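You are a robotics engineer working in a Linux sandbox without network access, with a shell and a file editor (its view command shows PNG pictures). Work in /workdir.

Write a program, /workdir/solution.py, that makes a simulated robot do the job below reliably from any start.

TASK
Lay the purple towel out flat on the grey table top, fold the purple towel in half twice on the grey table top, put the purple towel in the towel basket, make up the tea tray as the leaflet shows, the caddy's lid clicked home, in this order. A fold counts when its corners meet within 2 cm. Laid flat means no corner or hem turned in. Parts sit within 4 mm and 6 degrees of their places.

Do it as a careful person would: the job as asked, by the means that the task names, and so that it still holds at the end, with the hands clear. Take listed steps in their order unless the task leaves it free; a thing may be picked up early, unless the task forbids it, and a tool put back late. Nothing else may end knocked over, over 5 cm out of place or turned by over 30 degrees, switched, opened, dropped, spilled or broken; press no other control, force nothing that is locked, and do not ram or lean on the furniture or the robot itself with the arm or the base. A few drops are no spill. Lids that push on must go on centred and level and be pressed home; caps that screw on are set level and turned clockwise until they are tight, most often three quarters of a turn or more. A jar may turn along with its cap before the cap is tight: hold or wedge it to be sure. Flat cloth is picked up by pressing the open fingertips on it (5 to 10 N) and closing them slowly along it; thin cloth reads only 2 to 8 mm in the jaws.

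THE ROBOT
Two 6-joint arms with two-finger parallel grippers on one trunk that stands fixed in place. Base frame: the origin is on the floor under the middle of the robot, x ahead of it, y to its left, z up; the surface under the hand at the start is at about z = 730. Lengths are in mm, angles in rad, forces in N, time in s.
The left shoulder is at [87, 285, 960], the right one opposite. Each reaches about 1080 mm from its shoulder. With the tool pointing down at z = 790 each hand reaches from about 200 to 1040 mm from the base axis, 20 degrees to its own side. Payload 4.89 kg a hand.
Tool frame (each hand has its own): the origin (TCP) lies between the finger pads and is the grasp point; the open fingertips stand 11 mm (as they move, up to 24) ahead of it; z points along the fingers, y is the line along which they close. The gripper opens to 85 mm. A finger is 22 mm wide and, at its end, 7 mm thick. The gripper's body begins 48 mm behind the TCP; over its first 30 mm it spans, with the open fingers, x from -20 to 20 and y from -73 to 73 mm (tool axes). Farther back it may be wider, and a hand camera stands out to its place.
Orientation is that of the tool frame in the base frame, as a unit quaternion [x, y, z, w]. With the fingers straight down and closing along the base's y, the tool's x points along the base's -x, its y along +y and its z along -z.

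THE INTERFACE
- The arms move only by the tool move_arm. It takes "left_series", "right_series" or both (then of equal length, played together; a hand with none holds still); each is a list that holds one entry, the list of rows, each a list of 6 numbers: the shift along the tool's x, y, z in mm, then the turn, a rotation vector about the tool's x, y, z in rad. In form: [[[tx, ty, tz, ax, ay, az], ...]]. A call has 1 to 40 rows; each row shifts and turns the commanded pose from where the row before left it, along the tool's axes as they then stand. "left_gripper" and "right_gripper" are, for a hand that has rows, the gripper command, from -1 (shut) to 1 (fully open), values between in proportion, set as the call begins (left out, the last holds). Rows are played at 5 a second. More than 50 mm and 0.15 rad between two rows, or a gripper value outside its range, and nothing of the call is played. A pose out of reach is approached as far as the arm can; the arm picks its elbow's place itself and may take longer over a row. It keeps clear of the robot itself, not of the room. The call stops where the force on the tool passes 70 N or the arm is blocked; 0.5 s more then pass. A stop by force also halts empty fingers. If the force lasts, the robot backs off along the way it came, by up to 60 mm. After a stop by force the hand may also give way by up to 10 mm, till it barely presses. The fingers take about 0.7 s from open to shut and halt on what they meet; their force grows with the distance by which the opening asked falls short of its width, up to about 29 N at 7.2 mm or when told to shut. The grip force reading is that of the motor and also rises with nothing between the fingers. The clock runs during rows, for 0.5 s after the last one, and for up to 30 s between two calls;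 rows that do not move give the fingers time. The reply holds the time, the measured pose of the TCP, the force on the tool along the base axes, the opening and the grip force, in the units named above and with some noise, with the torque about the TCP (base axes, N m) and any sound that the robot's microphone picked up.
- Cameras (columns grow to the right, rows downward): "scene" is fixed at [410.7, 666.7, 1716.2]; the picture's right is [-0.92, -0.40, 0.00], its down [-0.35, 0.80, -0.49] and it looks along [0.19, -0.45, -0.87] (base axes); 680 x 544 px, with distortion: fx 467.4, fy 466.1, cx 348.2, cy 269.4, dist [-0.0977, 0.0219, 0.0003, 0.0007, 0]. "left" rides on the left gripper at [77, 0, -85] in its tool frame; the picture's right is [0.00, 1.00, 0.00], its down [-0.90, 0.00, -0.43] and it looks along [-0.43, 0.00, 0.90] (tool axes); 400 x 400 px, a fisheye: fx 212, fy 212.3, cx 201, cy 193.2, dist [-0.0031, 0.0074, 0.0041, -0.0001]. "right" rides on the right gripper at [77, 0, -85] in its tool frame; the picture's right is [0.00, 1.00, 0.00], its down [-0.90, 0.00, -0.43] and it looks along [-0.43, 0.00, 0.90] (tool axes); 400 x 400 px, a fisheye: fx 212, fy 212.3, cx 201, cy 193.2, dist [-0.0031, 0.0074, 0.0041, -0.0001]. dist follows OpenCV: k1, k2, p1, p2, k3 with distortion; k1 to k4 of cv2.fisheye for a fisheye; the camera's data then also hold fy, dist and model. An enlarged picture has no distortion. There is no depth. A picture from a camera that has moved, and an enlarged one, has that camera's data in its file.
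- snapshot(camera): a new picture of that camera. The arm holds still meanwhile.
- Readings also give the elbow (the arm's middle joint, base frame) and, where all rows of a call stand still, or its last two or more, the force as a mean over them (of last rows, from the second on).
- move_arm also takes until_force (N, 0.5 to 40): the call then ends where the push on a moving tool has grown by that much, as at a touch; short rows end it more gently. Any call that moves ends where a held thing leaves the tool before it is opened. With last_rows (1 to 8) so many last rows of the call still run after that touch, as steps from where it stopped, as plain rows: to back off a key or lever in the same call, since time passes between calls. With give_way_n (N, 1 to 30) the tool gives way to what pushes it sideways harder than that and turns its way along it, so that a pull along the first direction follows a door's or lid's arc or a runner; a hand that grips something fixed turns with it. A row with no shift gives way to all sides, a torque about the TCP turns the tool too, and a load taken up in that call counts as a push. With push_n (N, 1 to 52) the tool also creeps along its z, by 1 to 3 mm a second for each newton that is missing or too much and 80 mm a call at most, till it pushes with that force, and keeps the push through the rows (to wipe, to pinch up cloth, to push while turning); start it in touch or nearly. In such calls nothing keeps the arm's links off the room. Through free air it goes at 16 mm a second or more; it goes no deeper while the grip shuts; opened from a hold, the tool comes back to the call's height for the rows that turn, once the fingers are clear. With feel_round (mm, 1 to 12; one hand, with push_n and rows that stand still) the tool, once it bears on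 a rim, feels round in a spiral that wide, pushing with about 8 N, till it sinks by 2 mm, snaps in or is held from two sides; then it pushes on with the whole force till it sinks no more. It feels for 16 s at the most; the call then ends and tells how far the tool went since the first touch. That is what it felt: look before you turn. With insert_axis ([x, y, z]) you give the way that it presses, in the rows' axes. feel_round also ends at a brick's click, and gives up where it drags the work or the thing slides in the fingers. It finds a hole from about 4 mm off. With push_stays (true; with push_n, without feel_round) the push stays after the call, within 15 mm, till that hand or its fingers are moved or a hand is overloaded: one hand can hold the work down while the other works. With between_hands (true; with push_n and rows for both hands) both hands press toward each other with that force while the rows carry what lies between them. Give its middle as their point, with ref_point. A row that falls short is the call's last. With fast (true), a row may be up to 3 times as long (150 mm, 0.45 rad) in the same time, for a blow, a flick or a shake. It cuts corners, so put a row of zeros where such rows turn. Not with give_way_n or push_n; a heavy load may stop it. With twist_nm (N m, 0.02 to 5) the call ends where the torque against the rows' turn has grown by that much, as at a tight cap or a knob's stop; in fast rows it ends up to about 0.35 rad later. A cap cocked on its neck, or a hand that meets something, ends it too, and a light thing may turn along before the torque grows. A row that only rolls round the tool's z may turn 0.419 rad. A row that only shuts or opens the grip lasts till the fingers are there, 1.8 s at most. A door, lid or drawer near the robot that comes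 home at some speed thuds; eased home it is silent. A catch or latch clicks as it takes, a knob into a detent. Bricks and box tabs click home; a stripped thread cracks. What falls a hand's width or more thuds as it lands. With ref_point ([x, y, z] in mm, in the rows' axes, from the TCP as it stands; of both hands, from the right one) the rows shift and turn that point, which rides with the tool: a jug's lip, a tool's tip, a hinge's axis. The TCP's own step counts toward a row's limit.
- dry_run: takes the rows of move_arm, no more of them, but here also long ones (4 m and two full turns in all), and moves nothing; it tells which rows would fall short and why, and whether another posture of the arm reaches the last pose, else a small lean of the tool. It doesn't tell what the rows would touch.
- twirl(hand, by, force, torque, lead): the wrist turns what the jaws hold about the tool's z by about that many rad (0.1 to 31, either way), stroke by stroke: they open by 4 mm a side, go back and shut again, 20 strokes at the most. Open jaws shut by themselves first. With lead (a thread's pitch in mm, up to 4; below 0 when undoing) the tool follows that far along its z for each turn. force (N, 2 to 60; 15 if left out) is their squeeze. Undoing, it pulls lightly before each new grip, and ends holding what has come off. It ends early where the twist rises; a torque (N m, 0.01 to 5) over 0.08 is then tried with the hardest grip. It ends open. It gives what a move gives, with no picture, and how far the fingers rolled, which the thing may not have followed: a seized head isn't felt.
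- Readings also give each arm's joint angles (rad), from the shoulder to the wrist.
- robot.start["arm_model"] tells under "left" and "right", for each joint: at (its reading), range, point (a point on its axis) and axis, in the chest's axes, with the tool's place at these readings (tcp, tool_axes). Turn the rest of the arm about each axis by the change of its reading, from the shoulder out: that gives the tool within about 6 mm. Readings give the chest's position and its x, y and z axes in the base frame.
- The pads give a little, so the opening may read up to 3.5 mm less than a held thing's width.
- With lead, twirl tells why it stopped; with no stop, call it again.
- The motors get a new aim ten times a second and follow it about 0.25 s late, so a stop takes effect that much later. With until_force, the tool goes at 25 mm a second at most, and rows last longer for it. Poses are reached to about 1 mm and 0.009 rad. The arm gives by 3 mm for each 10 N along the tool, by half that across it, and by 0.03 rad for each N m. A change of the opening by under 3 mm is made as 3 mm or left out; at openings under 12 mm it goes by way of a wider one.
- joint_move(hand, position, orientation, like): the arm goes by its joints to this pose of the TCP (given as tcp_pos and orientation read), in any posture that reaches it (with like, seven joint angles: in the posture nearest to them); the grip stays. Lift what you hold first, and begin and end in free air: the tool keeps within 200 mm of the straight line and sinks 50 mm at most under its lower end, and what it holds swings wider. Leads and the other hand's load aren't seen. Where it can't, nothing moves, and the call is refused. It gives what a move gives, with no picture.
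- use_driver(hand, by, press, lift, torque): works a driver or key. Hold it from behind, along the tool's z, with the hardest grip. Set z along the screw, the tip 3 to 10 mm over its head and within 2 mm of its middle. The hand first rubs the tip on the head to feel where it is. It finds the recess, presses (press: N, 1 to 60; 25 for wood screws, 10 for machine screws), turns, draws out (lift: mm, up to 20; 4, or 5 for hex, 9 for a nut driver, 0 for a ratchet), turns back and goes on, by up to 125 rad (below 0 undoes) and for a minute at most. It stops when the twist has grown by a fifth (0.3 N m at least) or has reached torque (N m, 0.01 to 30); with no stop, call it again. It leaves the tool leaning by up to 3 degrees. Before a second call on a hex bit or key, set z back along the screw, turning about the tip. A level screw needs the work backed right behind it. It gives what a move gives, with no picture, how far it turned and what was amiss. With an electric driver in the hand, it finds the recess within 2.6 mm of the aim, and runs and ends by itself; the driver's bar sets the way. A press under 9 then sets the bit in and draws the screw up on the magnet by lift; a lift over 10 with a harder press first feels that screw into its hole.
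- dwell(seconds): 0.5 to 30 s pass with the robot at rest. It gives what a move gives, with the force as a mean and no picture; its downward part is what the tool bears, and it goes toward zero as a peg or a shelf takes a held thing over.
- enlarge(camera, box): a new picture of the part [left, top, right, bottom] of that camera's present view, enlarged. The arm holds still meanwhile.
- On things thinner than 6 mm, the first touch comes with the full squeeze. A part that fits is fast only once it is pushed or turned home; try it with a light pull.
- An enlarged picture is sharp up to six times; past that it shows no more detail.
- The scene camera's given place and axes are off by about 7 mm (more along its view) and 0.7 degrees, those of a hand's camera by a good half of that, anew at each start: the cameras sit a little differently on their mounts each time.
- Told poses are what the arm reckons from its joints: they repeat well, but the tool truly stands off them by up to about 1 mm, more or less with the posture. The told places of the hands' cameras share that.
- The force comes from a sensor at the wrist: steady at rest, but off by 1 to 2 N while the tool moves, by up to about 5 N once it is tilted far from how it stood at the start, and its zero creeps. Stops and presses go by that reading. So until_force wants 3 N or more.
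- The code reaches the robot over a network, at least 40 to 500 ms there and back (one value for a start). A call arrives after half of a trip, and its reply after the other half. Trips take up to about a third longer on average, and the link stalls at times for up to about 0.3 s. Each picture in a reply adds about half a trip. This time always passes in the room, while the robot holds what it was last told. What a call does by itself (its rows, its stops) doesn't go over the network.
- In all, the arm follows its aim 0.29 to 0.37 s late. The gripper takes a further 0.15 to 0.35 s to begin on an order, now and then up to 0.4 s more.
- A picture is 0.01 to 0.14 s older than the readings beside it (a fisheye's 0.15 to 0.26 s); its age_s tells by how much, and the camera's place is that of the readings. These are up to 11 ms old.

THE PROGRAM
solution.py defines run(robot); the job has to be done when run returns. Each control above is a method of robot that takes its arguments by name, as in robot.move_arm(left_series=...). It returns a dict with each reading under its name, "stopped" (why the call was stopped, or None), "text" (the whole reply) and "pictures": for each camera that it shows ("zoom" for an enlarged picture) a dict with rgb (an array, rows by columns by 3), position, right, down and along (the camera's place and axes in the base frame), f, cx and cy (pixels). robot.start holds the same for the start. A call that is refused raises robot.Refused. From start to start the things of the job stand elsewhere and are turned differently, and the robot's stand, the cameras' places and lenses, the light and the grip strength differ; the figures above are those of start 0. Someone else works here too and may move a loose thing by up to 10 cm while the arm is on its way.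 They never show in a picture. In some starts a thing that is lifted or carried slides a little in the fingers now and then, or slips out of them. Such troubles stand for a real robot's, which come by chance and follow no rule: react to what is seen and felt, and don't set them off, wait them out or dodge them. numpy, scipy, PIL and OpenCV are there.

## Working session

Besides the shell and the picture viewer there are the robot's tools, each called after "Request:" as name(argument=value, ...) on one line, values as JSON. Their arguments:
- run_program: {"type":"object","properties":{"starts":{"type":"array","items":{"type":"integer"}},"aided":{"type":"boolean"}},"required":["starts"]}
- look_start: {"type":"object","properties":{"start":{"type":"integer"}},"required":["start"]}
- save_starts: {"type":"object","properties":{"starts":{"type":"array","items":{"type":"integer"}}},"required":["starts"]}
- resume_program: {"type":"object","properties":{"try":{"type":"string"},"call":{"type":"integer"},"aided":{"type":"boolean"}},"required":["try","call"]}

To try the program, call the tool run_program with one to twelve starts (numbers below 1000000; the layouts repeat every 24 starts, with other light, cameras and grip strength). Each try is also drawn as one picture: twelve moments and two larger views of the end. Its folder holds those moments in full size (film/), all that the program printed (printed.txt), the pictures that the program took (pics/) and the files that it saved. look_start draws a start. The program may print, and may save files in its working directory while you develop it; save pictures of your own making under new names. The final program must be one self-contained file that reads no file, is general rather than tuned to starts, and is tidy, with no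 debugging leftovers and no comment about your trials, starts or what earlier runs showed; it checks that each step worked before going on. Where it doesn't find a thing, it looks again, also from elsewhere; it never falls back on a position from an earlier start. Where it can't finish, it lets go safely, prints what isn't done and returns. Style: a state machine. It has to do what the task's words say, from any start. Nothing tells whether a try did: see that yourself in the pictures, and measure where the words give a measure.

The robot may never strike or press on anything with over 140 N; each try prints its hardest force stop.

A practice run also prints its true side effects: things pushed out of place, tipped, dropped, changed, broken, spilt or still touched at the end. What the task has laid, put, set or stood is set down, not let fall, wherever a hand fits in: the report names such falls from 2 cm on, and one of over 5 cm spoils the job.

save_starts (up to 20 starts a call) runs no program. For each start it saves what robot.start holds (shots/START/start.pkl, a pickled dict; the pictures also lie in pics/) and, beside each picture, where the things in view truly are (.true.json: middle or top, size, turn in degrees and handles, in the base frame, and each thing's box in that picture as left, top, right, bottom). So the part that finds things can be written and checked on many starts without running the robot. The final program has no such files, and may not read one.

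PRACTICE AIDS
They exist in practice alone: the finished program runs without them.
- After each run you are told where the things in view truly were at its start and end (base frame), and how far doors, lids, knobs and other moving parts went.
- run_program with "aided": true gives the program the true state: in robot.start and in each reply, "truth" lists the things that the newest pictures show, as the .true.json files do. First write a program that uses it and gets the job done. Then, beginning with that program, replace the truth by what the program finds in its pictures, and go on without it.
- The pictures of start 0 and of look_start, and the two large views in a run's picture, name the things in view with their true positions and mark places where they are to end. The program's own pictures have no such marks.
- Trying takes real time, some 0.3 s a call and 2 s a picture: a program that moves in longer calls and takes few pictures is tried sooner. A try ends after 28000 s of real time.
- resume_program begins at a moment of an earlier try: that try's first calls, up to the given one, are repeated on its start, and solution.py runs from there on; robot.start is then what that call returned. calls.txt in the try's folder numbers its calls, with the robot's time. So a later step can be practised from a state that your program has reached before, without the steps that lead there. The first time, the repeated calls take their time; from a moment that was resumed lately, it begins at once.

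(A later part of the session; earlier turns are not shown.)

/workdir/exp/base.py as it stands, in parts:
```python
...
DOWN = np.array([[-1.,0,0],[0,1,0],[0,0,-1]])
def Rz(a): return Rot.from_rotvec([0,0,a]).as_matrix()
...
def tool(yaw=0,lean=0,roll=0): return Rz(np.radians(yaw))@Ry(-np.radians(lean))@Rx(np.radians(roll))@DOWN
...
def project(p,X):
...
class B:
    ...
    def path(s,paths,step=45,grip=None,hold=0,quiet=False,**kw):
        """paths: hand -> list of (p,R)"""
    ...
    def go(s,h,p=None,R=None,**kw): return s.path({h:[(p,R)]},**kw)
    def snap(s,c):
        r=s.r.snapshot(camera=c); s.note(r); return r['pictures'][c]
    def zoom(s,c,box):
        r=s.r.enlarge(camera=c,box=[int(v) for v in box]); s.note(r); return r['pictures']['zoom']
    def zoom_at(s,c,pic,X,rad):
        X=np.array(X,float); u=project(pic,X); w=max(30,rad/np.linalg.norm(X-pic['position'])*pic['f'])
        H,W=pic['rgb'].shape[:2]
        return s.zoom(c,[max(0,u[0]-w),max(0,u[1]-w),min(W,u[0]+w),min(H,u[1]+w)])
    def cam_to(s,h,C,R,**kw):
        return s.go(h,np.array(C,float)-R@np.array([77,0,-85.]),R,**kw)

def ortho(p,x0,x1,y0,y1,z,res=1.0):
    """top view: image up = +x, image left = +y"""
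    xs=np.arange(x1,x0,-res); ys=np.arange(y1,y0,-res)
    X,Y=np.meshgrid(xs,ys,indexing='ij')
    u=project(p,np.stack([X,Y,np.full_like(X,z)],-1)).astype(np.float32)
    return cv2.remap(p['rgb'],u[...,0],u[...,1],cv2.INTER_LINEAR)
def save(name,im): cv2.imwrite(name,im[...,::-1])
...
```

View /workdir/tmp/a.png

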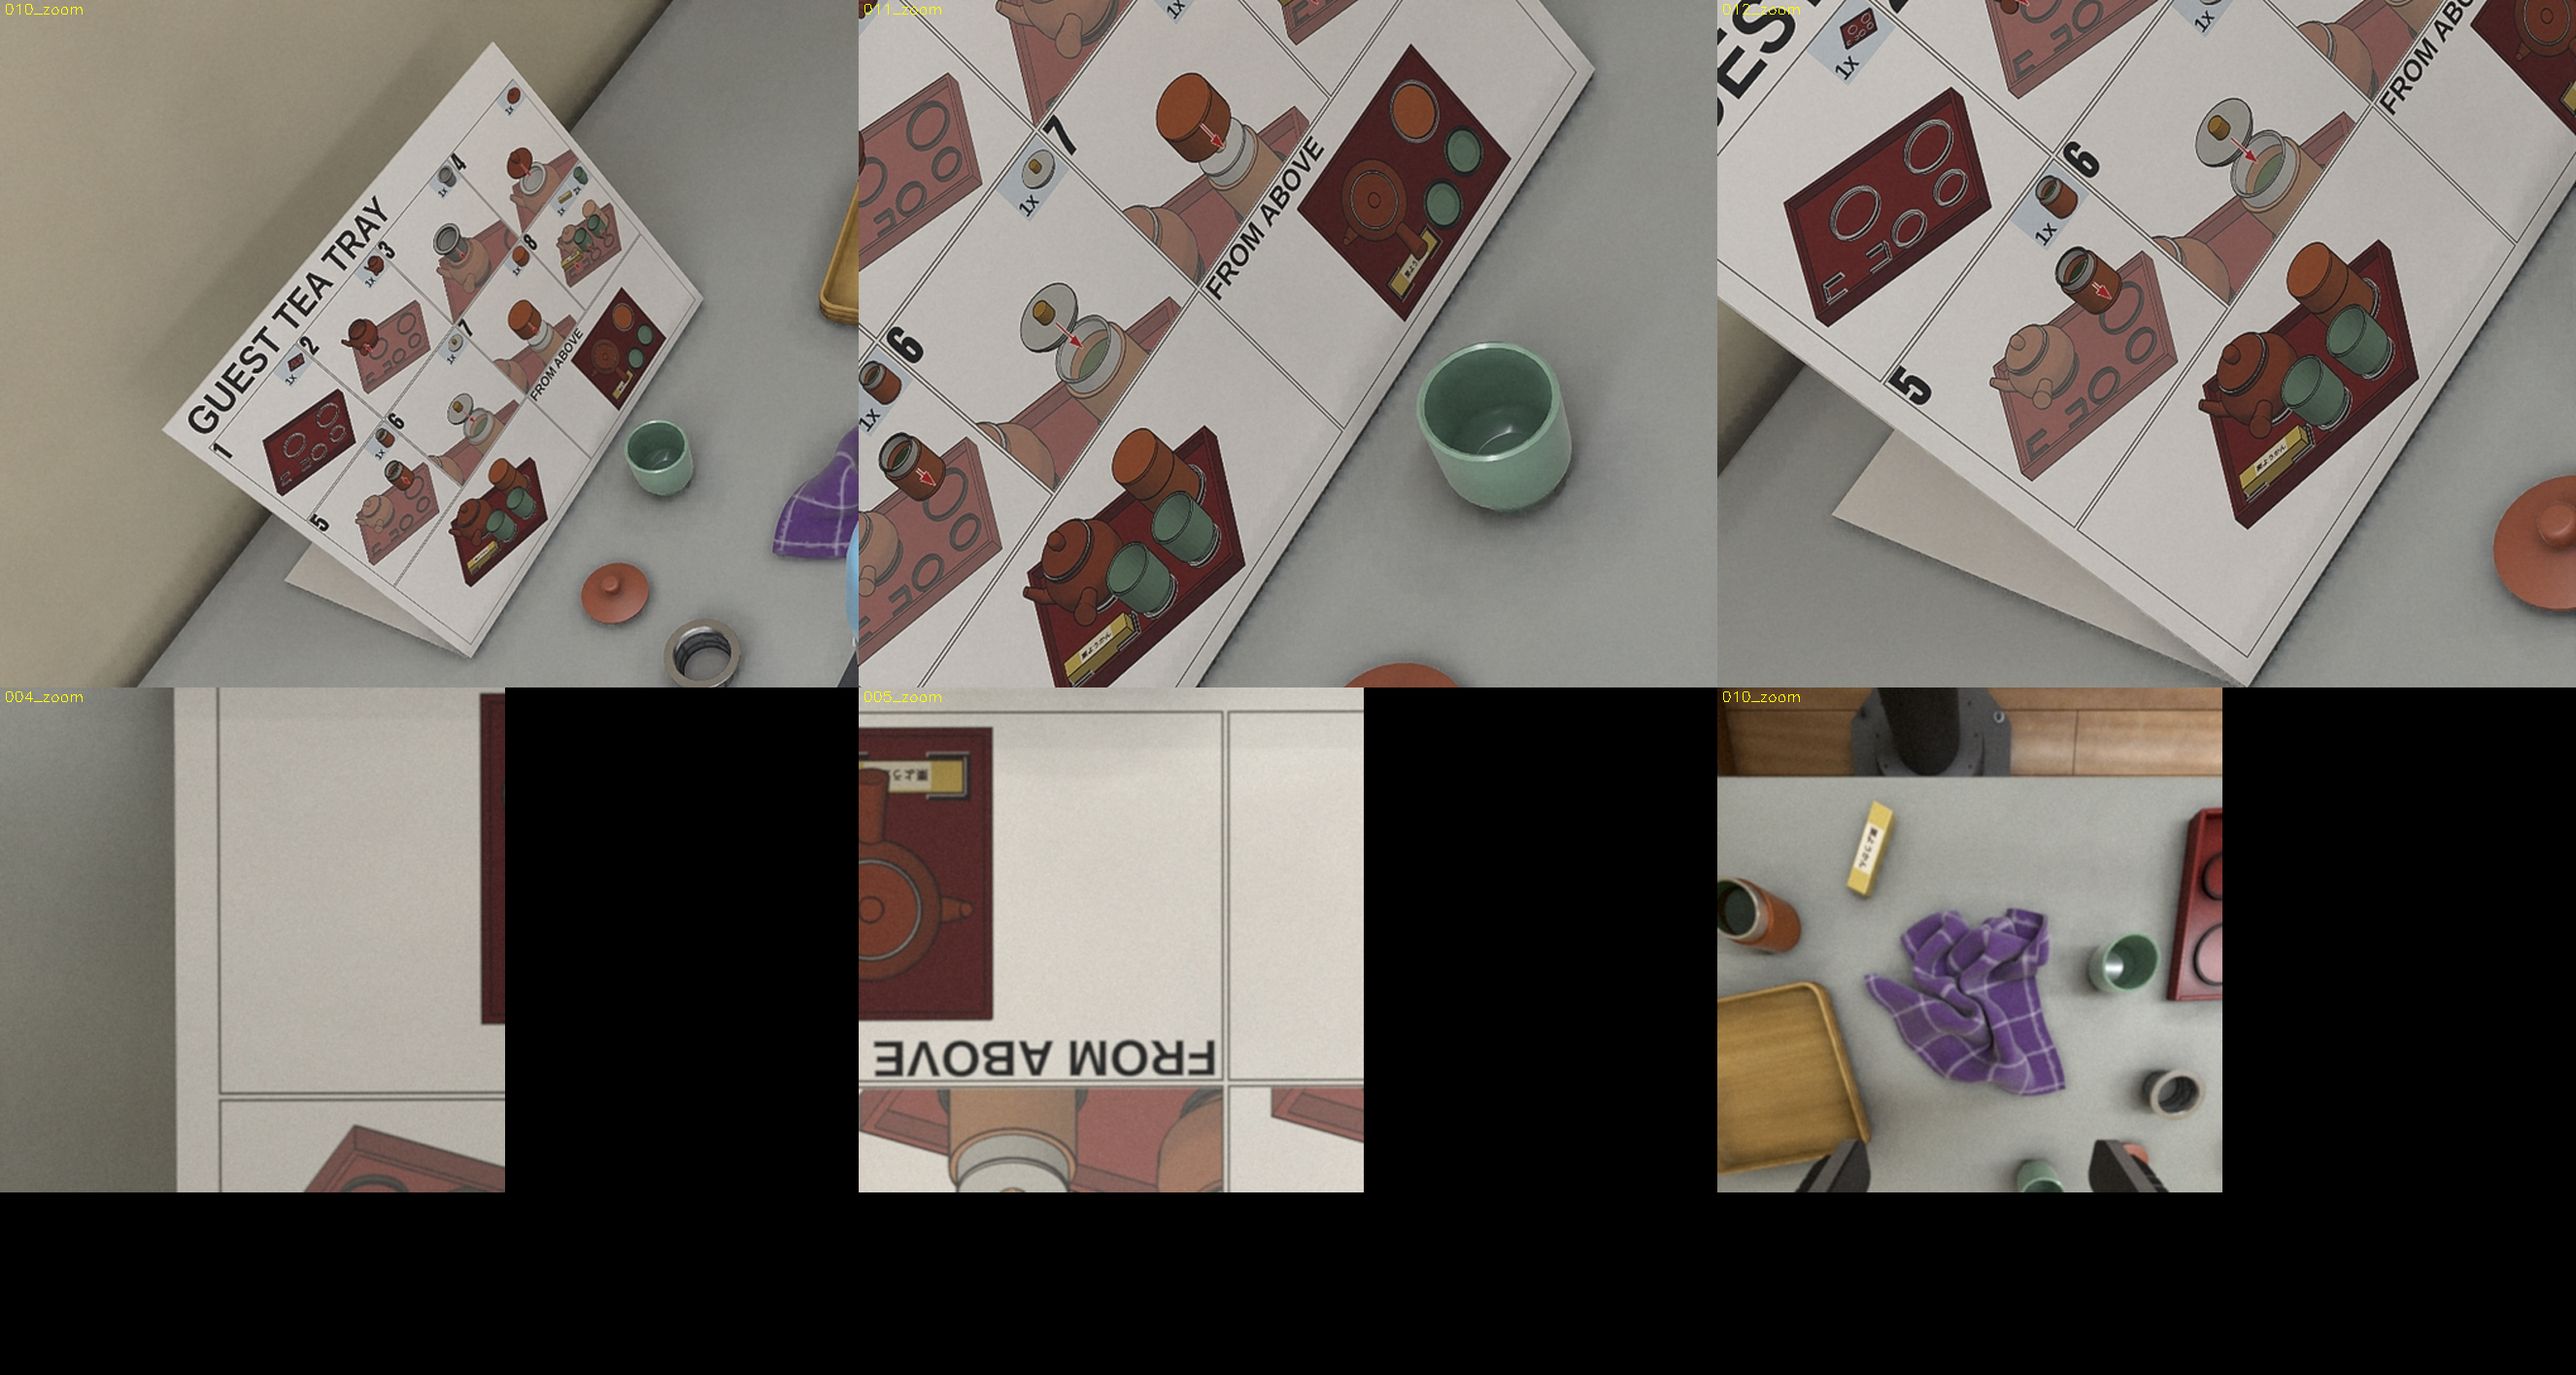

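View /workdir/tmp/b.png

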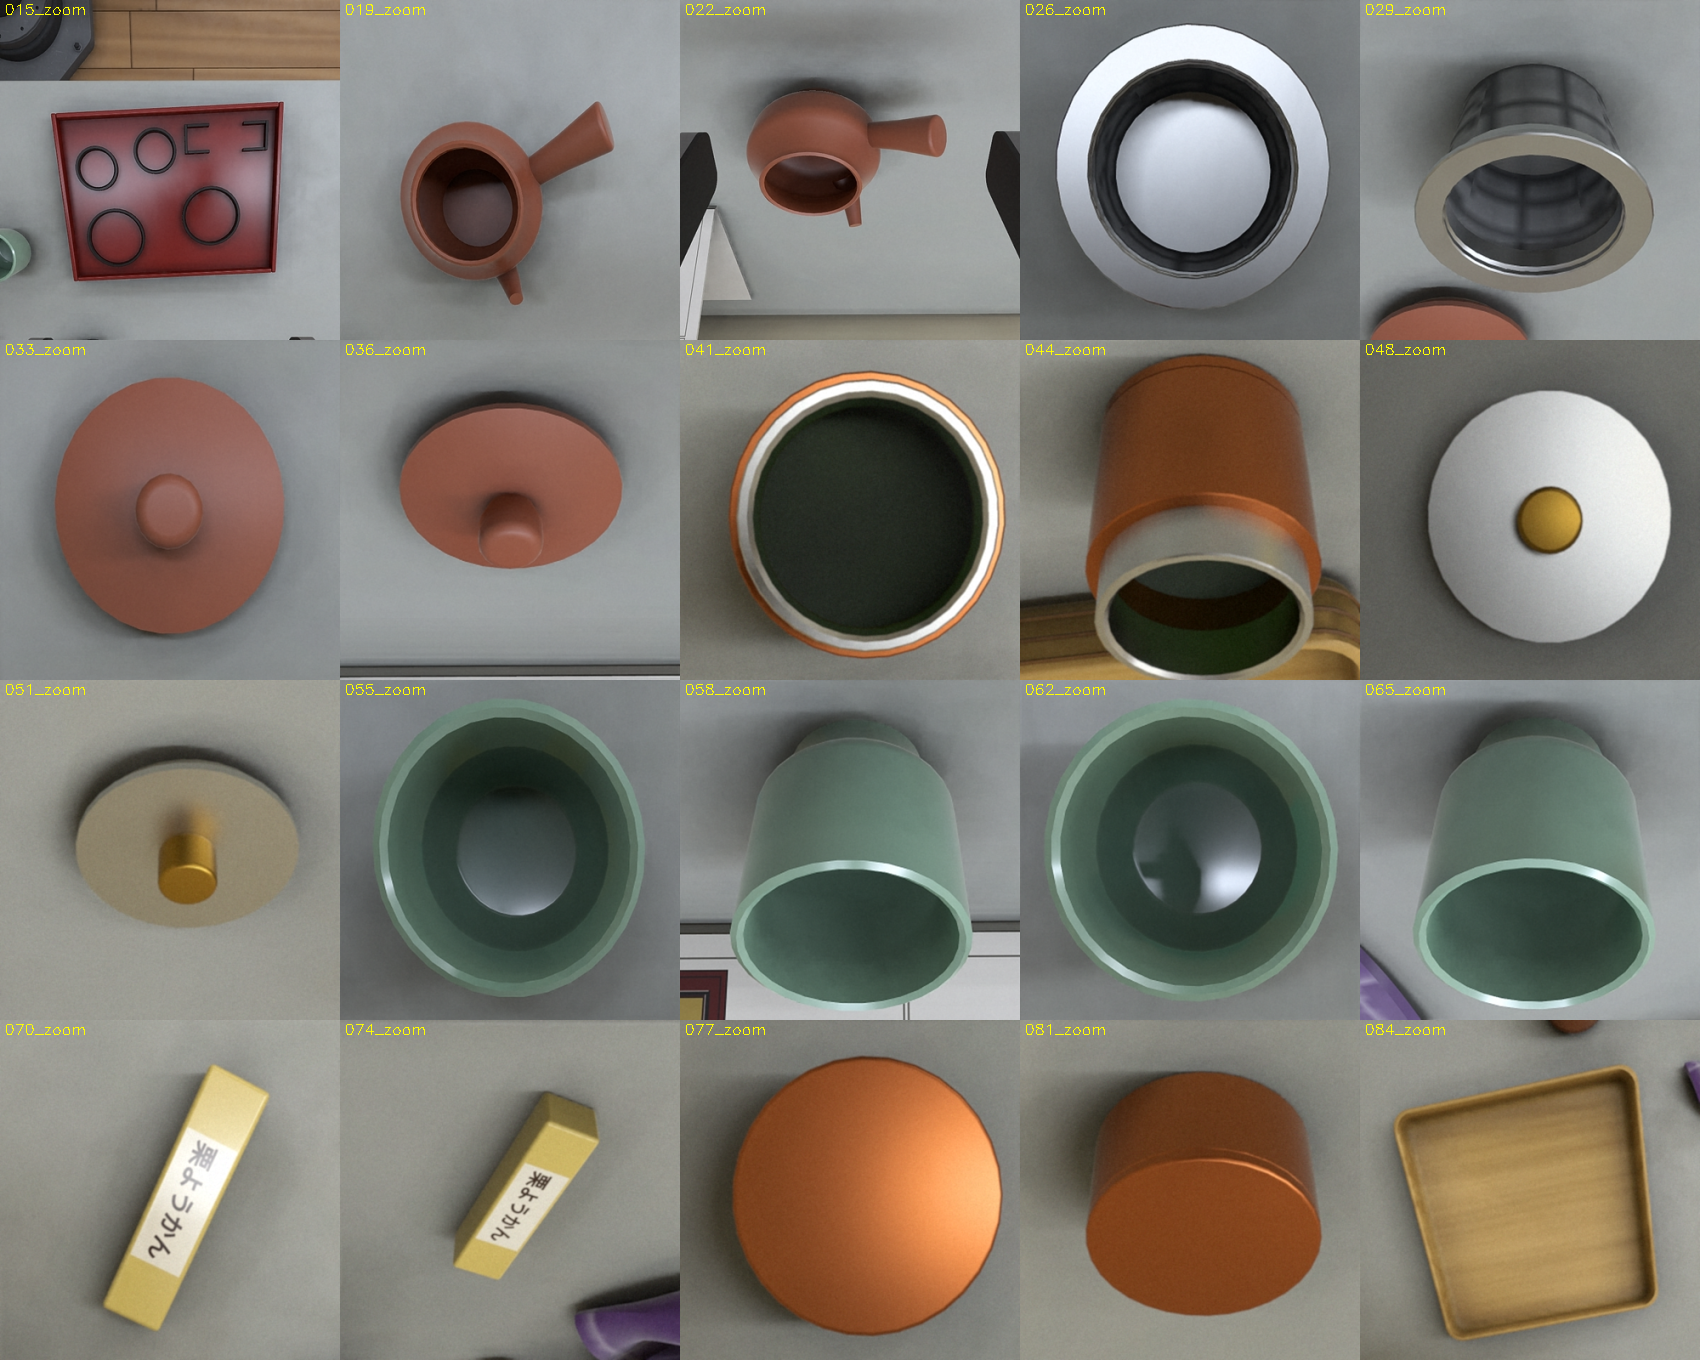

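```bash
cd /workdir; cat > tmp/tray_meas.py <<'E'
import sys; sys.path.insert(0,'exp')
from base import *
def load(f):
    j=json.load(open(f+'.json')); p={k:(np.array(v) if isinstance(v,list) else v) for k,v in j.items()}
    p['rgb']=cv2.imread(f+'.png')[...,::-1].copy(); return p
p=load('runs/004_start0/pics/015_zoom'); print({k:v for k,v in p.items() if k!='rgb'})
im=ortho(p,549-120,549+120,460-150,460+150,738,0.25); save('tmp/a.png',im)
p=load('runs/003_start0/pics/011_zoom')
im=cv2.resize(p['rgb'][20:270,330:540],None,fx=4,fy=4,interpolation=cv2.INTER_CUBIC); save('tmp/b.png',im)
E
python3 tmp/tray_meas.py; cat runs/004_start0/pics/015_zoom.json | head -50
```

```text
{'position': array([ 549. ,  460.6, 1099.7]), 'right': array([3.0e-04, 1.0e+00, 2.6e-03]), 'down': array([ 0.9633, -0.001 ,  0.2683]), 'along': array([ 0.2683,  0.0024, -0.9633]), 'f': 351.5, 'cx': 202.3, 'cy': 333.0, 'age_s': 0.202}
{"position": [549.0, 460.6, 1099.7], "right": [0.0003, 1.0, 0.0026], "down": [0.9633, -0.001, 0.2683], "along": [0.2683, 0.0024, -0.9633], "f": 351.5, "cx": 202.3, "cy": 333.0, "age_s": 0.202}
```

View /workdir/tmp/a.png

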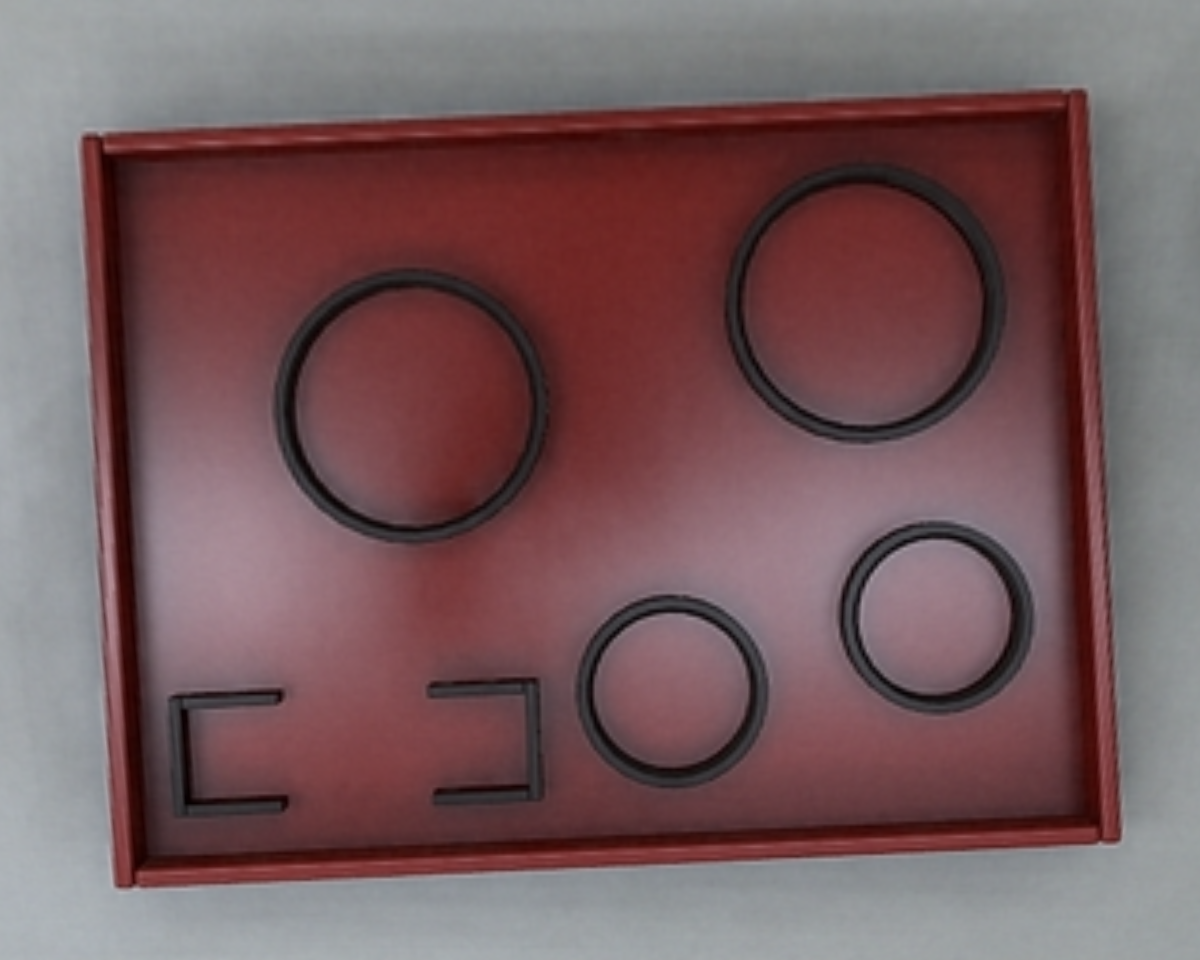

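View /workdir/tmp/b.png

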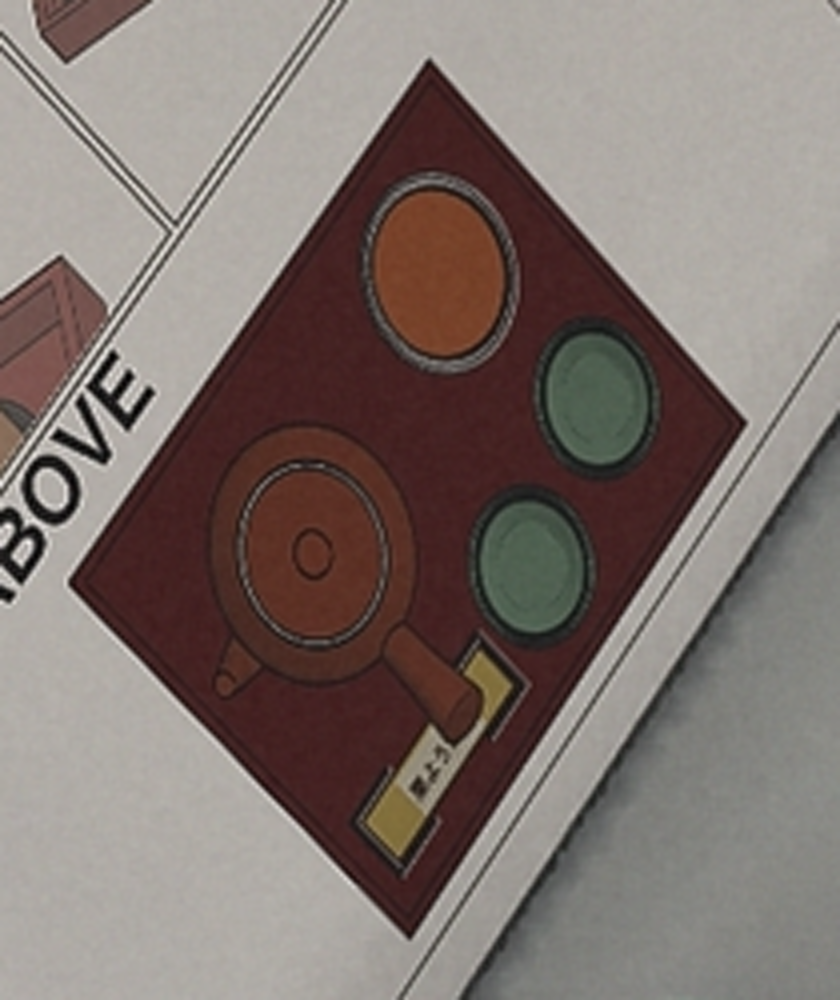

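```bash
cd /workdir; cat > tmp/leaf.py <<'E'
import cv2,numpy as np
im=cv2.imread('tmp/b.png')
src=np.float32([[68,582],[430,58],[748,423],[410,940]])
dst=np.float32([[0,0],[240,0],[240,180],[0,180]])*4+40
H=cv2.getPerspectiveTransform(src,dst)
o=cv2.warpPerspective(im,H,(1040,800),flags=cv2.INTER_CUBIC)
o=np.clip(o.astype(float)*1.5,0,255).astype(np.uint8)
for x in range(-120,121,20): cv2.line(o,(40+4*(x+120),0),(40+4*(x+120),800),(0,120,120) if x else (0,255,255),1)
for y in range(-80,81,20): cv2.line(o,(0,40+4*(90-y)),(1040,40+4*(90-y)),(0,120,120) if y else (0,255,255),1)
cv2.imwrite('tmp/c.png',o)
E
python3 tmp/leaf.py
```

```text
(no output)
```

View /workdir/tmp/c.png

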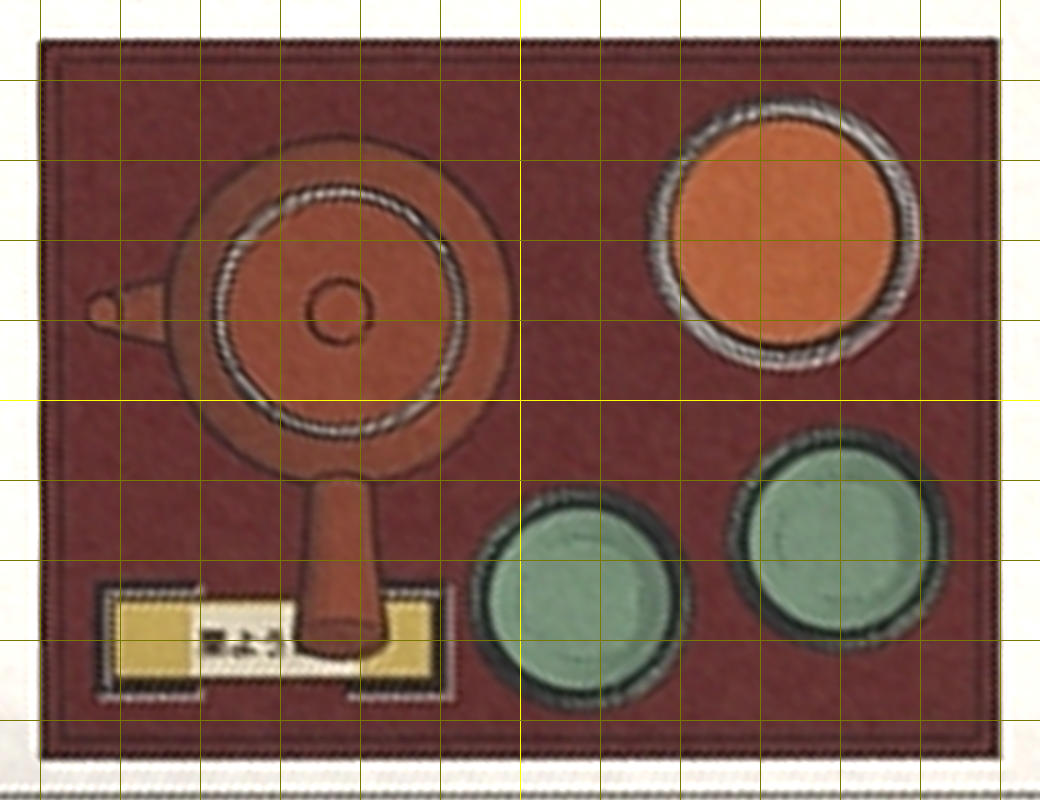

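```bash
cd /workdir; cat > tmp/plan24.py <<'E'
import json,glob,cv2,numpy as np
def things(s):
    T={}
    for f in sorted(glob.glob(f'shots/{s}/pics/*.true.json')):
        for t in json.load(open(f))['things']:
            k=t['name']+str(t.get('centre',t.get('top')))
            T[k]=t
    return list(T.values())
if __name__=='__main__':
  ims=[]
  S=0.3
  for s in range(24):
    im=np.full((int(900*S),int(1600*S),3),255,np.uint8)
    P=lambda x,y:(int((850-y)*S),int((1300-x)*S))
    for t in things(s):
        c=t.get('centre',t.get('top')); n=t['name']
        if 'towel'==n[-5:]:
            cv2.polylines(im,[np.array([P(*k[:2]) for k in t['corners']])],True,(200,0,150),2); continue
        if 'size' not in t or n.startswith('chaki'): continue
        a=np.radians(t['yaw']); R=np.array([[np.cos(a),-np.sin(a)],[np.sin(a),np.cos(a)]]); sz=np.array(t['size'][:2])/2
        pts=[R@(sz*np.array(q))+c[:2] for q in ((1,1),(1,-1),(-1,-1),(-1,1))]
        col={'lacquer tea tray':(0,0,200),'towel basket':(0,160,200),'celadon cup':(80,160,80),'clay teapot':(40,70,160),'wrapped sweet':(0,200,200)}.get(n,(90,90,90))
        if sz[0]==sz[1] and sz[0]<50 or 'cup' in n:
            cv2.circle(im,P(*c[:2]),int(sz[0]*S),col,-1); cv2.putText(im,{'tea strainer':'s','clay teapot lid':'p','copper caddy':'C','inner caddy lid':'i','outer caddy lid':'o'}.get(n,''),tuple(np.array(P(*c[:2]))+[-4,4]),0,.4,(255,255,255),1)
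        else: cv2.polylines(im,[np.array([P(*k) for k in pts])],True,col,2)
        if n=='lacquer tea tray': cv2.circle(im,P(*(R@[-45,22]+c[:2])),8,col,1); cv2.circle(im,P(*(R@[-62,-60]+c[:2])),3,col,-1)
        if s==0 or 'leaf' in n or 'card' in n: print(s,n,c,t['size'],t['yaw'])
    for sg in (1,-1): cv2.circle(im,P(60,420*sg),int(920*S),(200,200,200),1)
    cv2.putText(im,str(s),(5,20),0,.7,(0,0,0),2); ims.append(im)
  cv2.imwrite('tmp/a.png',np.vstack([np.hstack(ims[i:i+4]) for i in range(0,24,4)]))
E
python3 tmp/plan24.py | tail -20
```

```text
0 grey table top [808.0, 120.0, 730.0] [1340.0, 740.0] -90.0
0 lacquer tea tray [549.0, 460.0, 740.0] [240.0, 180.0, 20.0] -88.0
0 clay teapot [832.0, 549.0, 762.0] [108.0, 131.0, 65.0] -153.0
0 tea strainer [750.0, 355.0, 749.0] [63.0, 63.0, 38.0] 81.0
0 clay teapot lid [857.0, 325.0, 744.0] [58.0, 58.0, 29.0] 142.0
0 copper caddy [562.0, -104.0, 762.0] [58.0, 58.0, 64.0] 134.0
0 inner caddy lid [529.0, -214.0, 739.0] [50.0, 50.0, 18.0] -130.0
0 celadon cup [875.0, 202.0, 758.0] [56.0, 53.0, 56.0] 117.0
0 celadon cup [608.0, 270.0, 758.0] [56.0, 53.0, 56.0] -65.0
0 wrapped sweet [497.0, 12.0, 738.0] [80.0, 20.0, 17.0] -25.0
0 outer caddy lid [499.0, -420.0, 745.0] [58.0, 58.0, 31.0] -76.0
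0 towel basket [744.0, -138.0, 744.0] [210.0, 210.0, 28.0] -80.0
18 leaflet [1054.0, -63.0, 863.0] [420.0, 193.0, 265.0] -90.0
```

View /workdir/tmp/a.png

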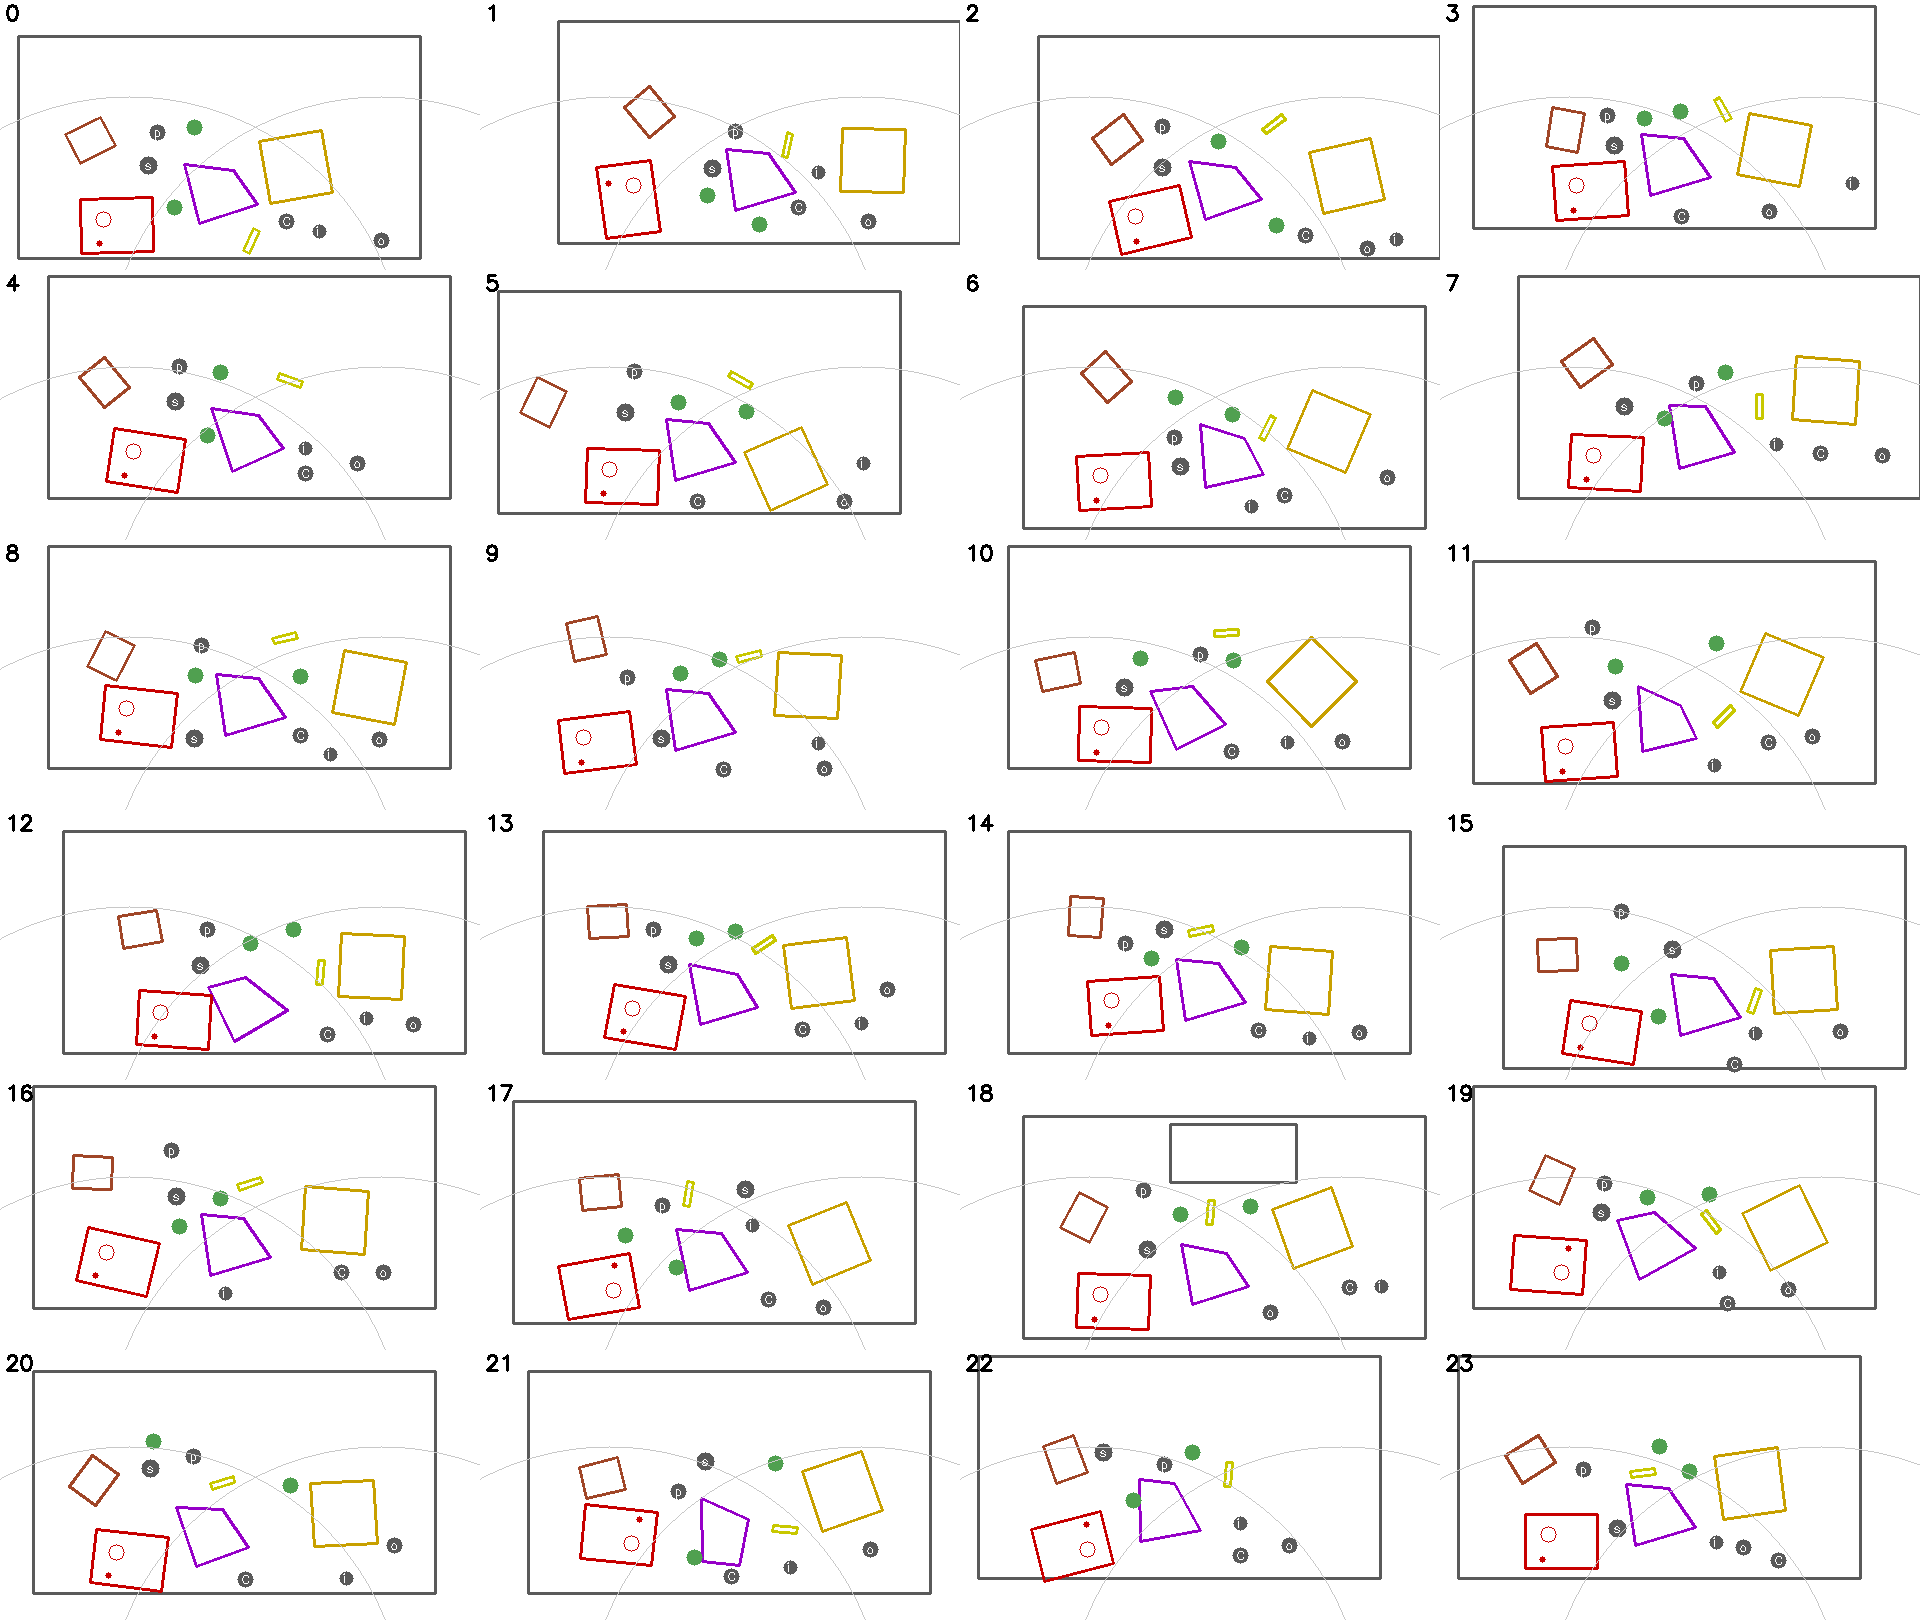

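```bash
cd /workdir; cat > tmp/ld.py <<'E'
import sys; sys.path.insert(0,'/workdir/exp')
from base import *
def load(f):
    j=json.load(open(f+'.json')); p={k:(np.array(v) if isinstance(v,list) else v) for k,v in j.items()}
    p['rgb']=cv2.imread(f+'.png')[...,::-1].copy(); return p
E
cat > exp/e12.py <<'E'
def run(robot):
    b=B(robot)
    T=[t for t in json.load(open('/workdir/shots/0/pics/000_scene.true.json'))['things']]
    P={t['name']:np.array(t.get('centre',t.get('top'))) for t in T}
    # side views, camera close to the table
    def side(h,X,az,rad,d=170,H=800):
        R=Rz(np.radians(az))@tool(0,0)
        # camera along = horizontal-ish
        R=Rz(np.radians(az))@tool(0,50)
        u=np.array([np.cos(np.radians(az)),np.sin(np.radians(az)),0])
        C=np.array([X[0],X[1],H])-d*u
        b.cam_to(h,C+[0,0,150],R,quiet=True)
        b.cam_to(h,C,R,hold=1)
        p=b.snap(h); b.zoom_at(h,p,X,rad)
        b.cam_to(h,C+[0,0,150],R,quiet=True)
    b.go('left',grip=85)
    # fingers at several openings
    for w in (85,60,40,20,0):
        b.go('left',[620,620,900],DOWN,grip=w,hold=4)
        b.snap('left'); b.zoom('left',[100,190,300,390])
    b.go('left',grip=85)
    b.go('left',[620,400,1000],DOWN)
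    # look at the right hand from the left one
    b.go('right',[700,100,900],tool(90),grip=85)
    b.cam_to('left',[700,430,930],Rz(np.radians(-90))@tool(0,60))
    for yaw in (90,0):
        b.go('right',None,tool(yaw))
        for w in (85,58,20,0):
            b.go('right',grip=w,hold=5)
            p=b.snap('left'); b.zoom_at('left',p,[700,100,960],125)
E
cat exp/base.py exp/e12.py > solution.py; cat > tmp/m.py <<'E'
from ld import *
import glob
def circ(p,c,r,z,im,col=(0,255,0),s=2):
    a=np.linspace(0,2*np.pi,60); u=project(p,np.stack([c[0]+r*np.cos(a),c[1]+r*np.sin(a),a*0+z],-1))
    for q in u: cv2.circle(im,(int(q[0]*s+s/2),int(q[1]*s+s/2)),1,col,-1)
ims=[]
for n in ('019','022'):
    p=load(f'runs/004_start0/pics/{n}_zoom'); im=cv2.resize(p['rgb'],None,fx=2,fy=2); print(p['position'])
    circ(p,(832,549),2,795,im); circ(p,(832,549),31,795,im); circ(p,(832,549),44,762,im,(255,255,0));ims.append(im)
save('tmp/a.png',np.hstack(ims))
E
PYTHONPATH=tmp python3 tmp/m.py
```

```text
Traceback (most recent call last):
  File "/workdir/tmp/m.py", line 1, in <module>
    from ld import *
  File "/workdir/tmp/ld.py", line 2, in <module>
    from base import *
  File "/workdir/exp/base.py", line 1, in <module>
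    import numpy as np, time, cv2, pickle, json
ModuleNotFoundError: No module named 'cv2'
```

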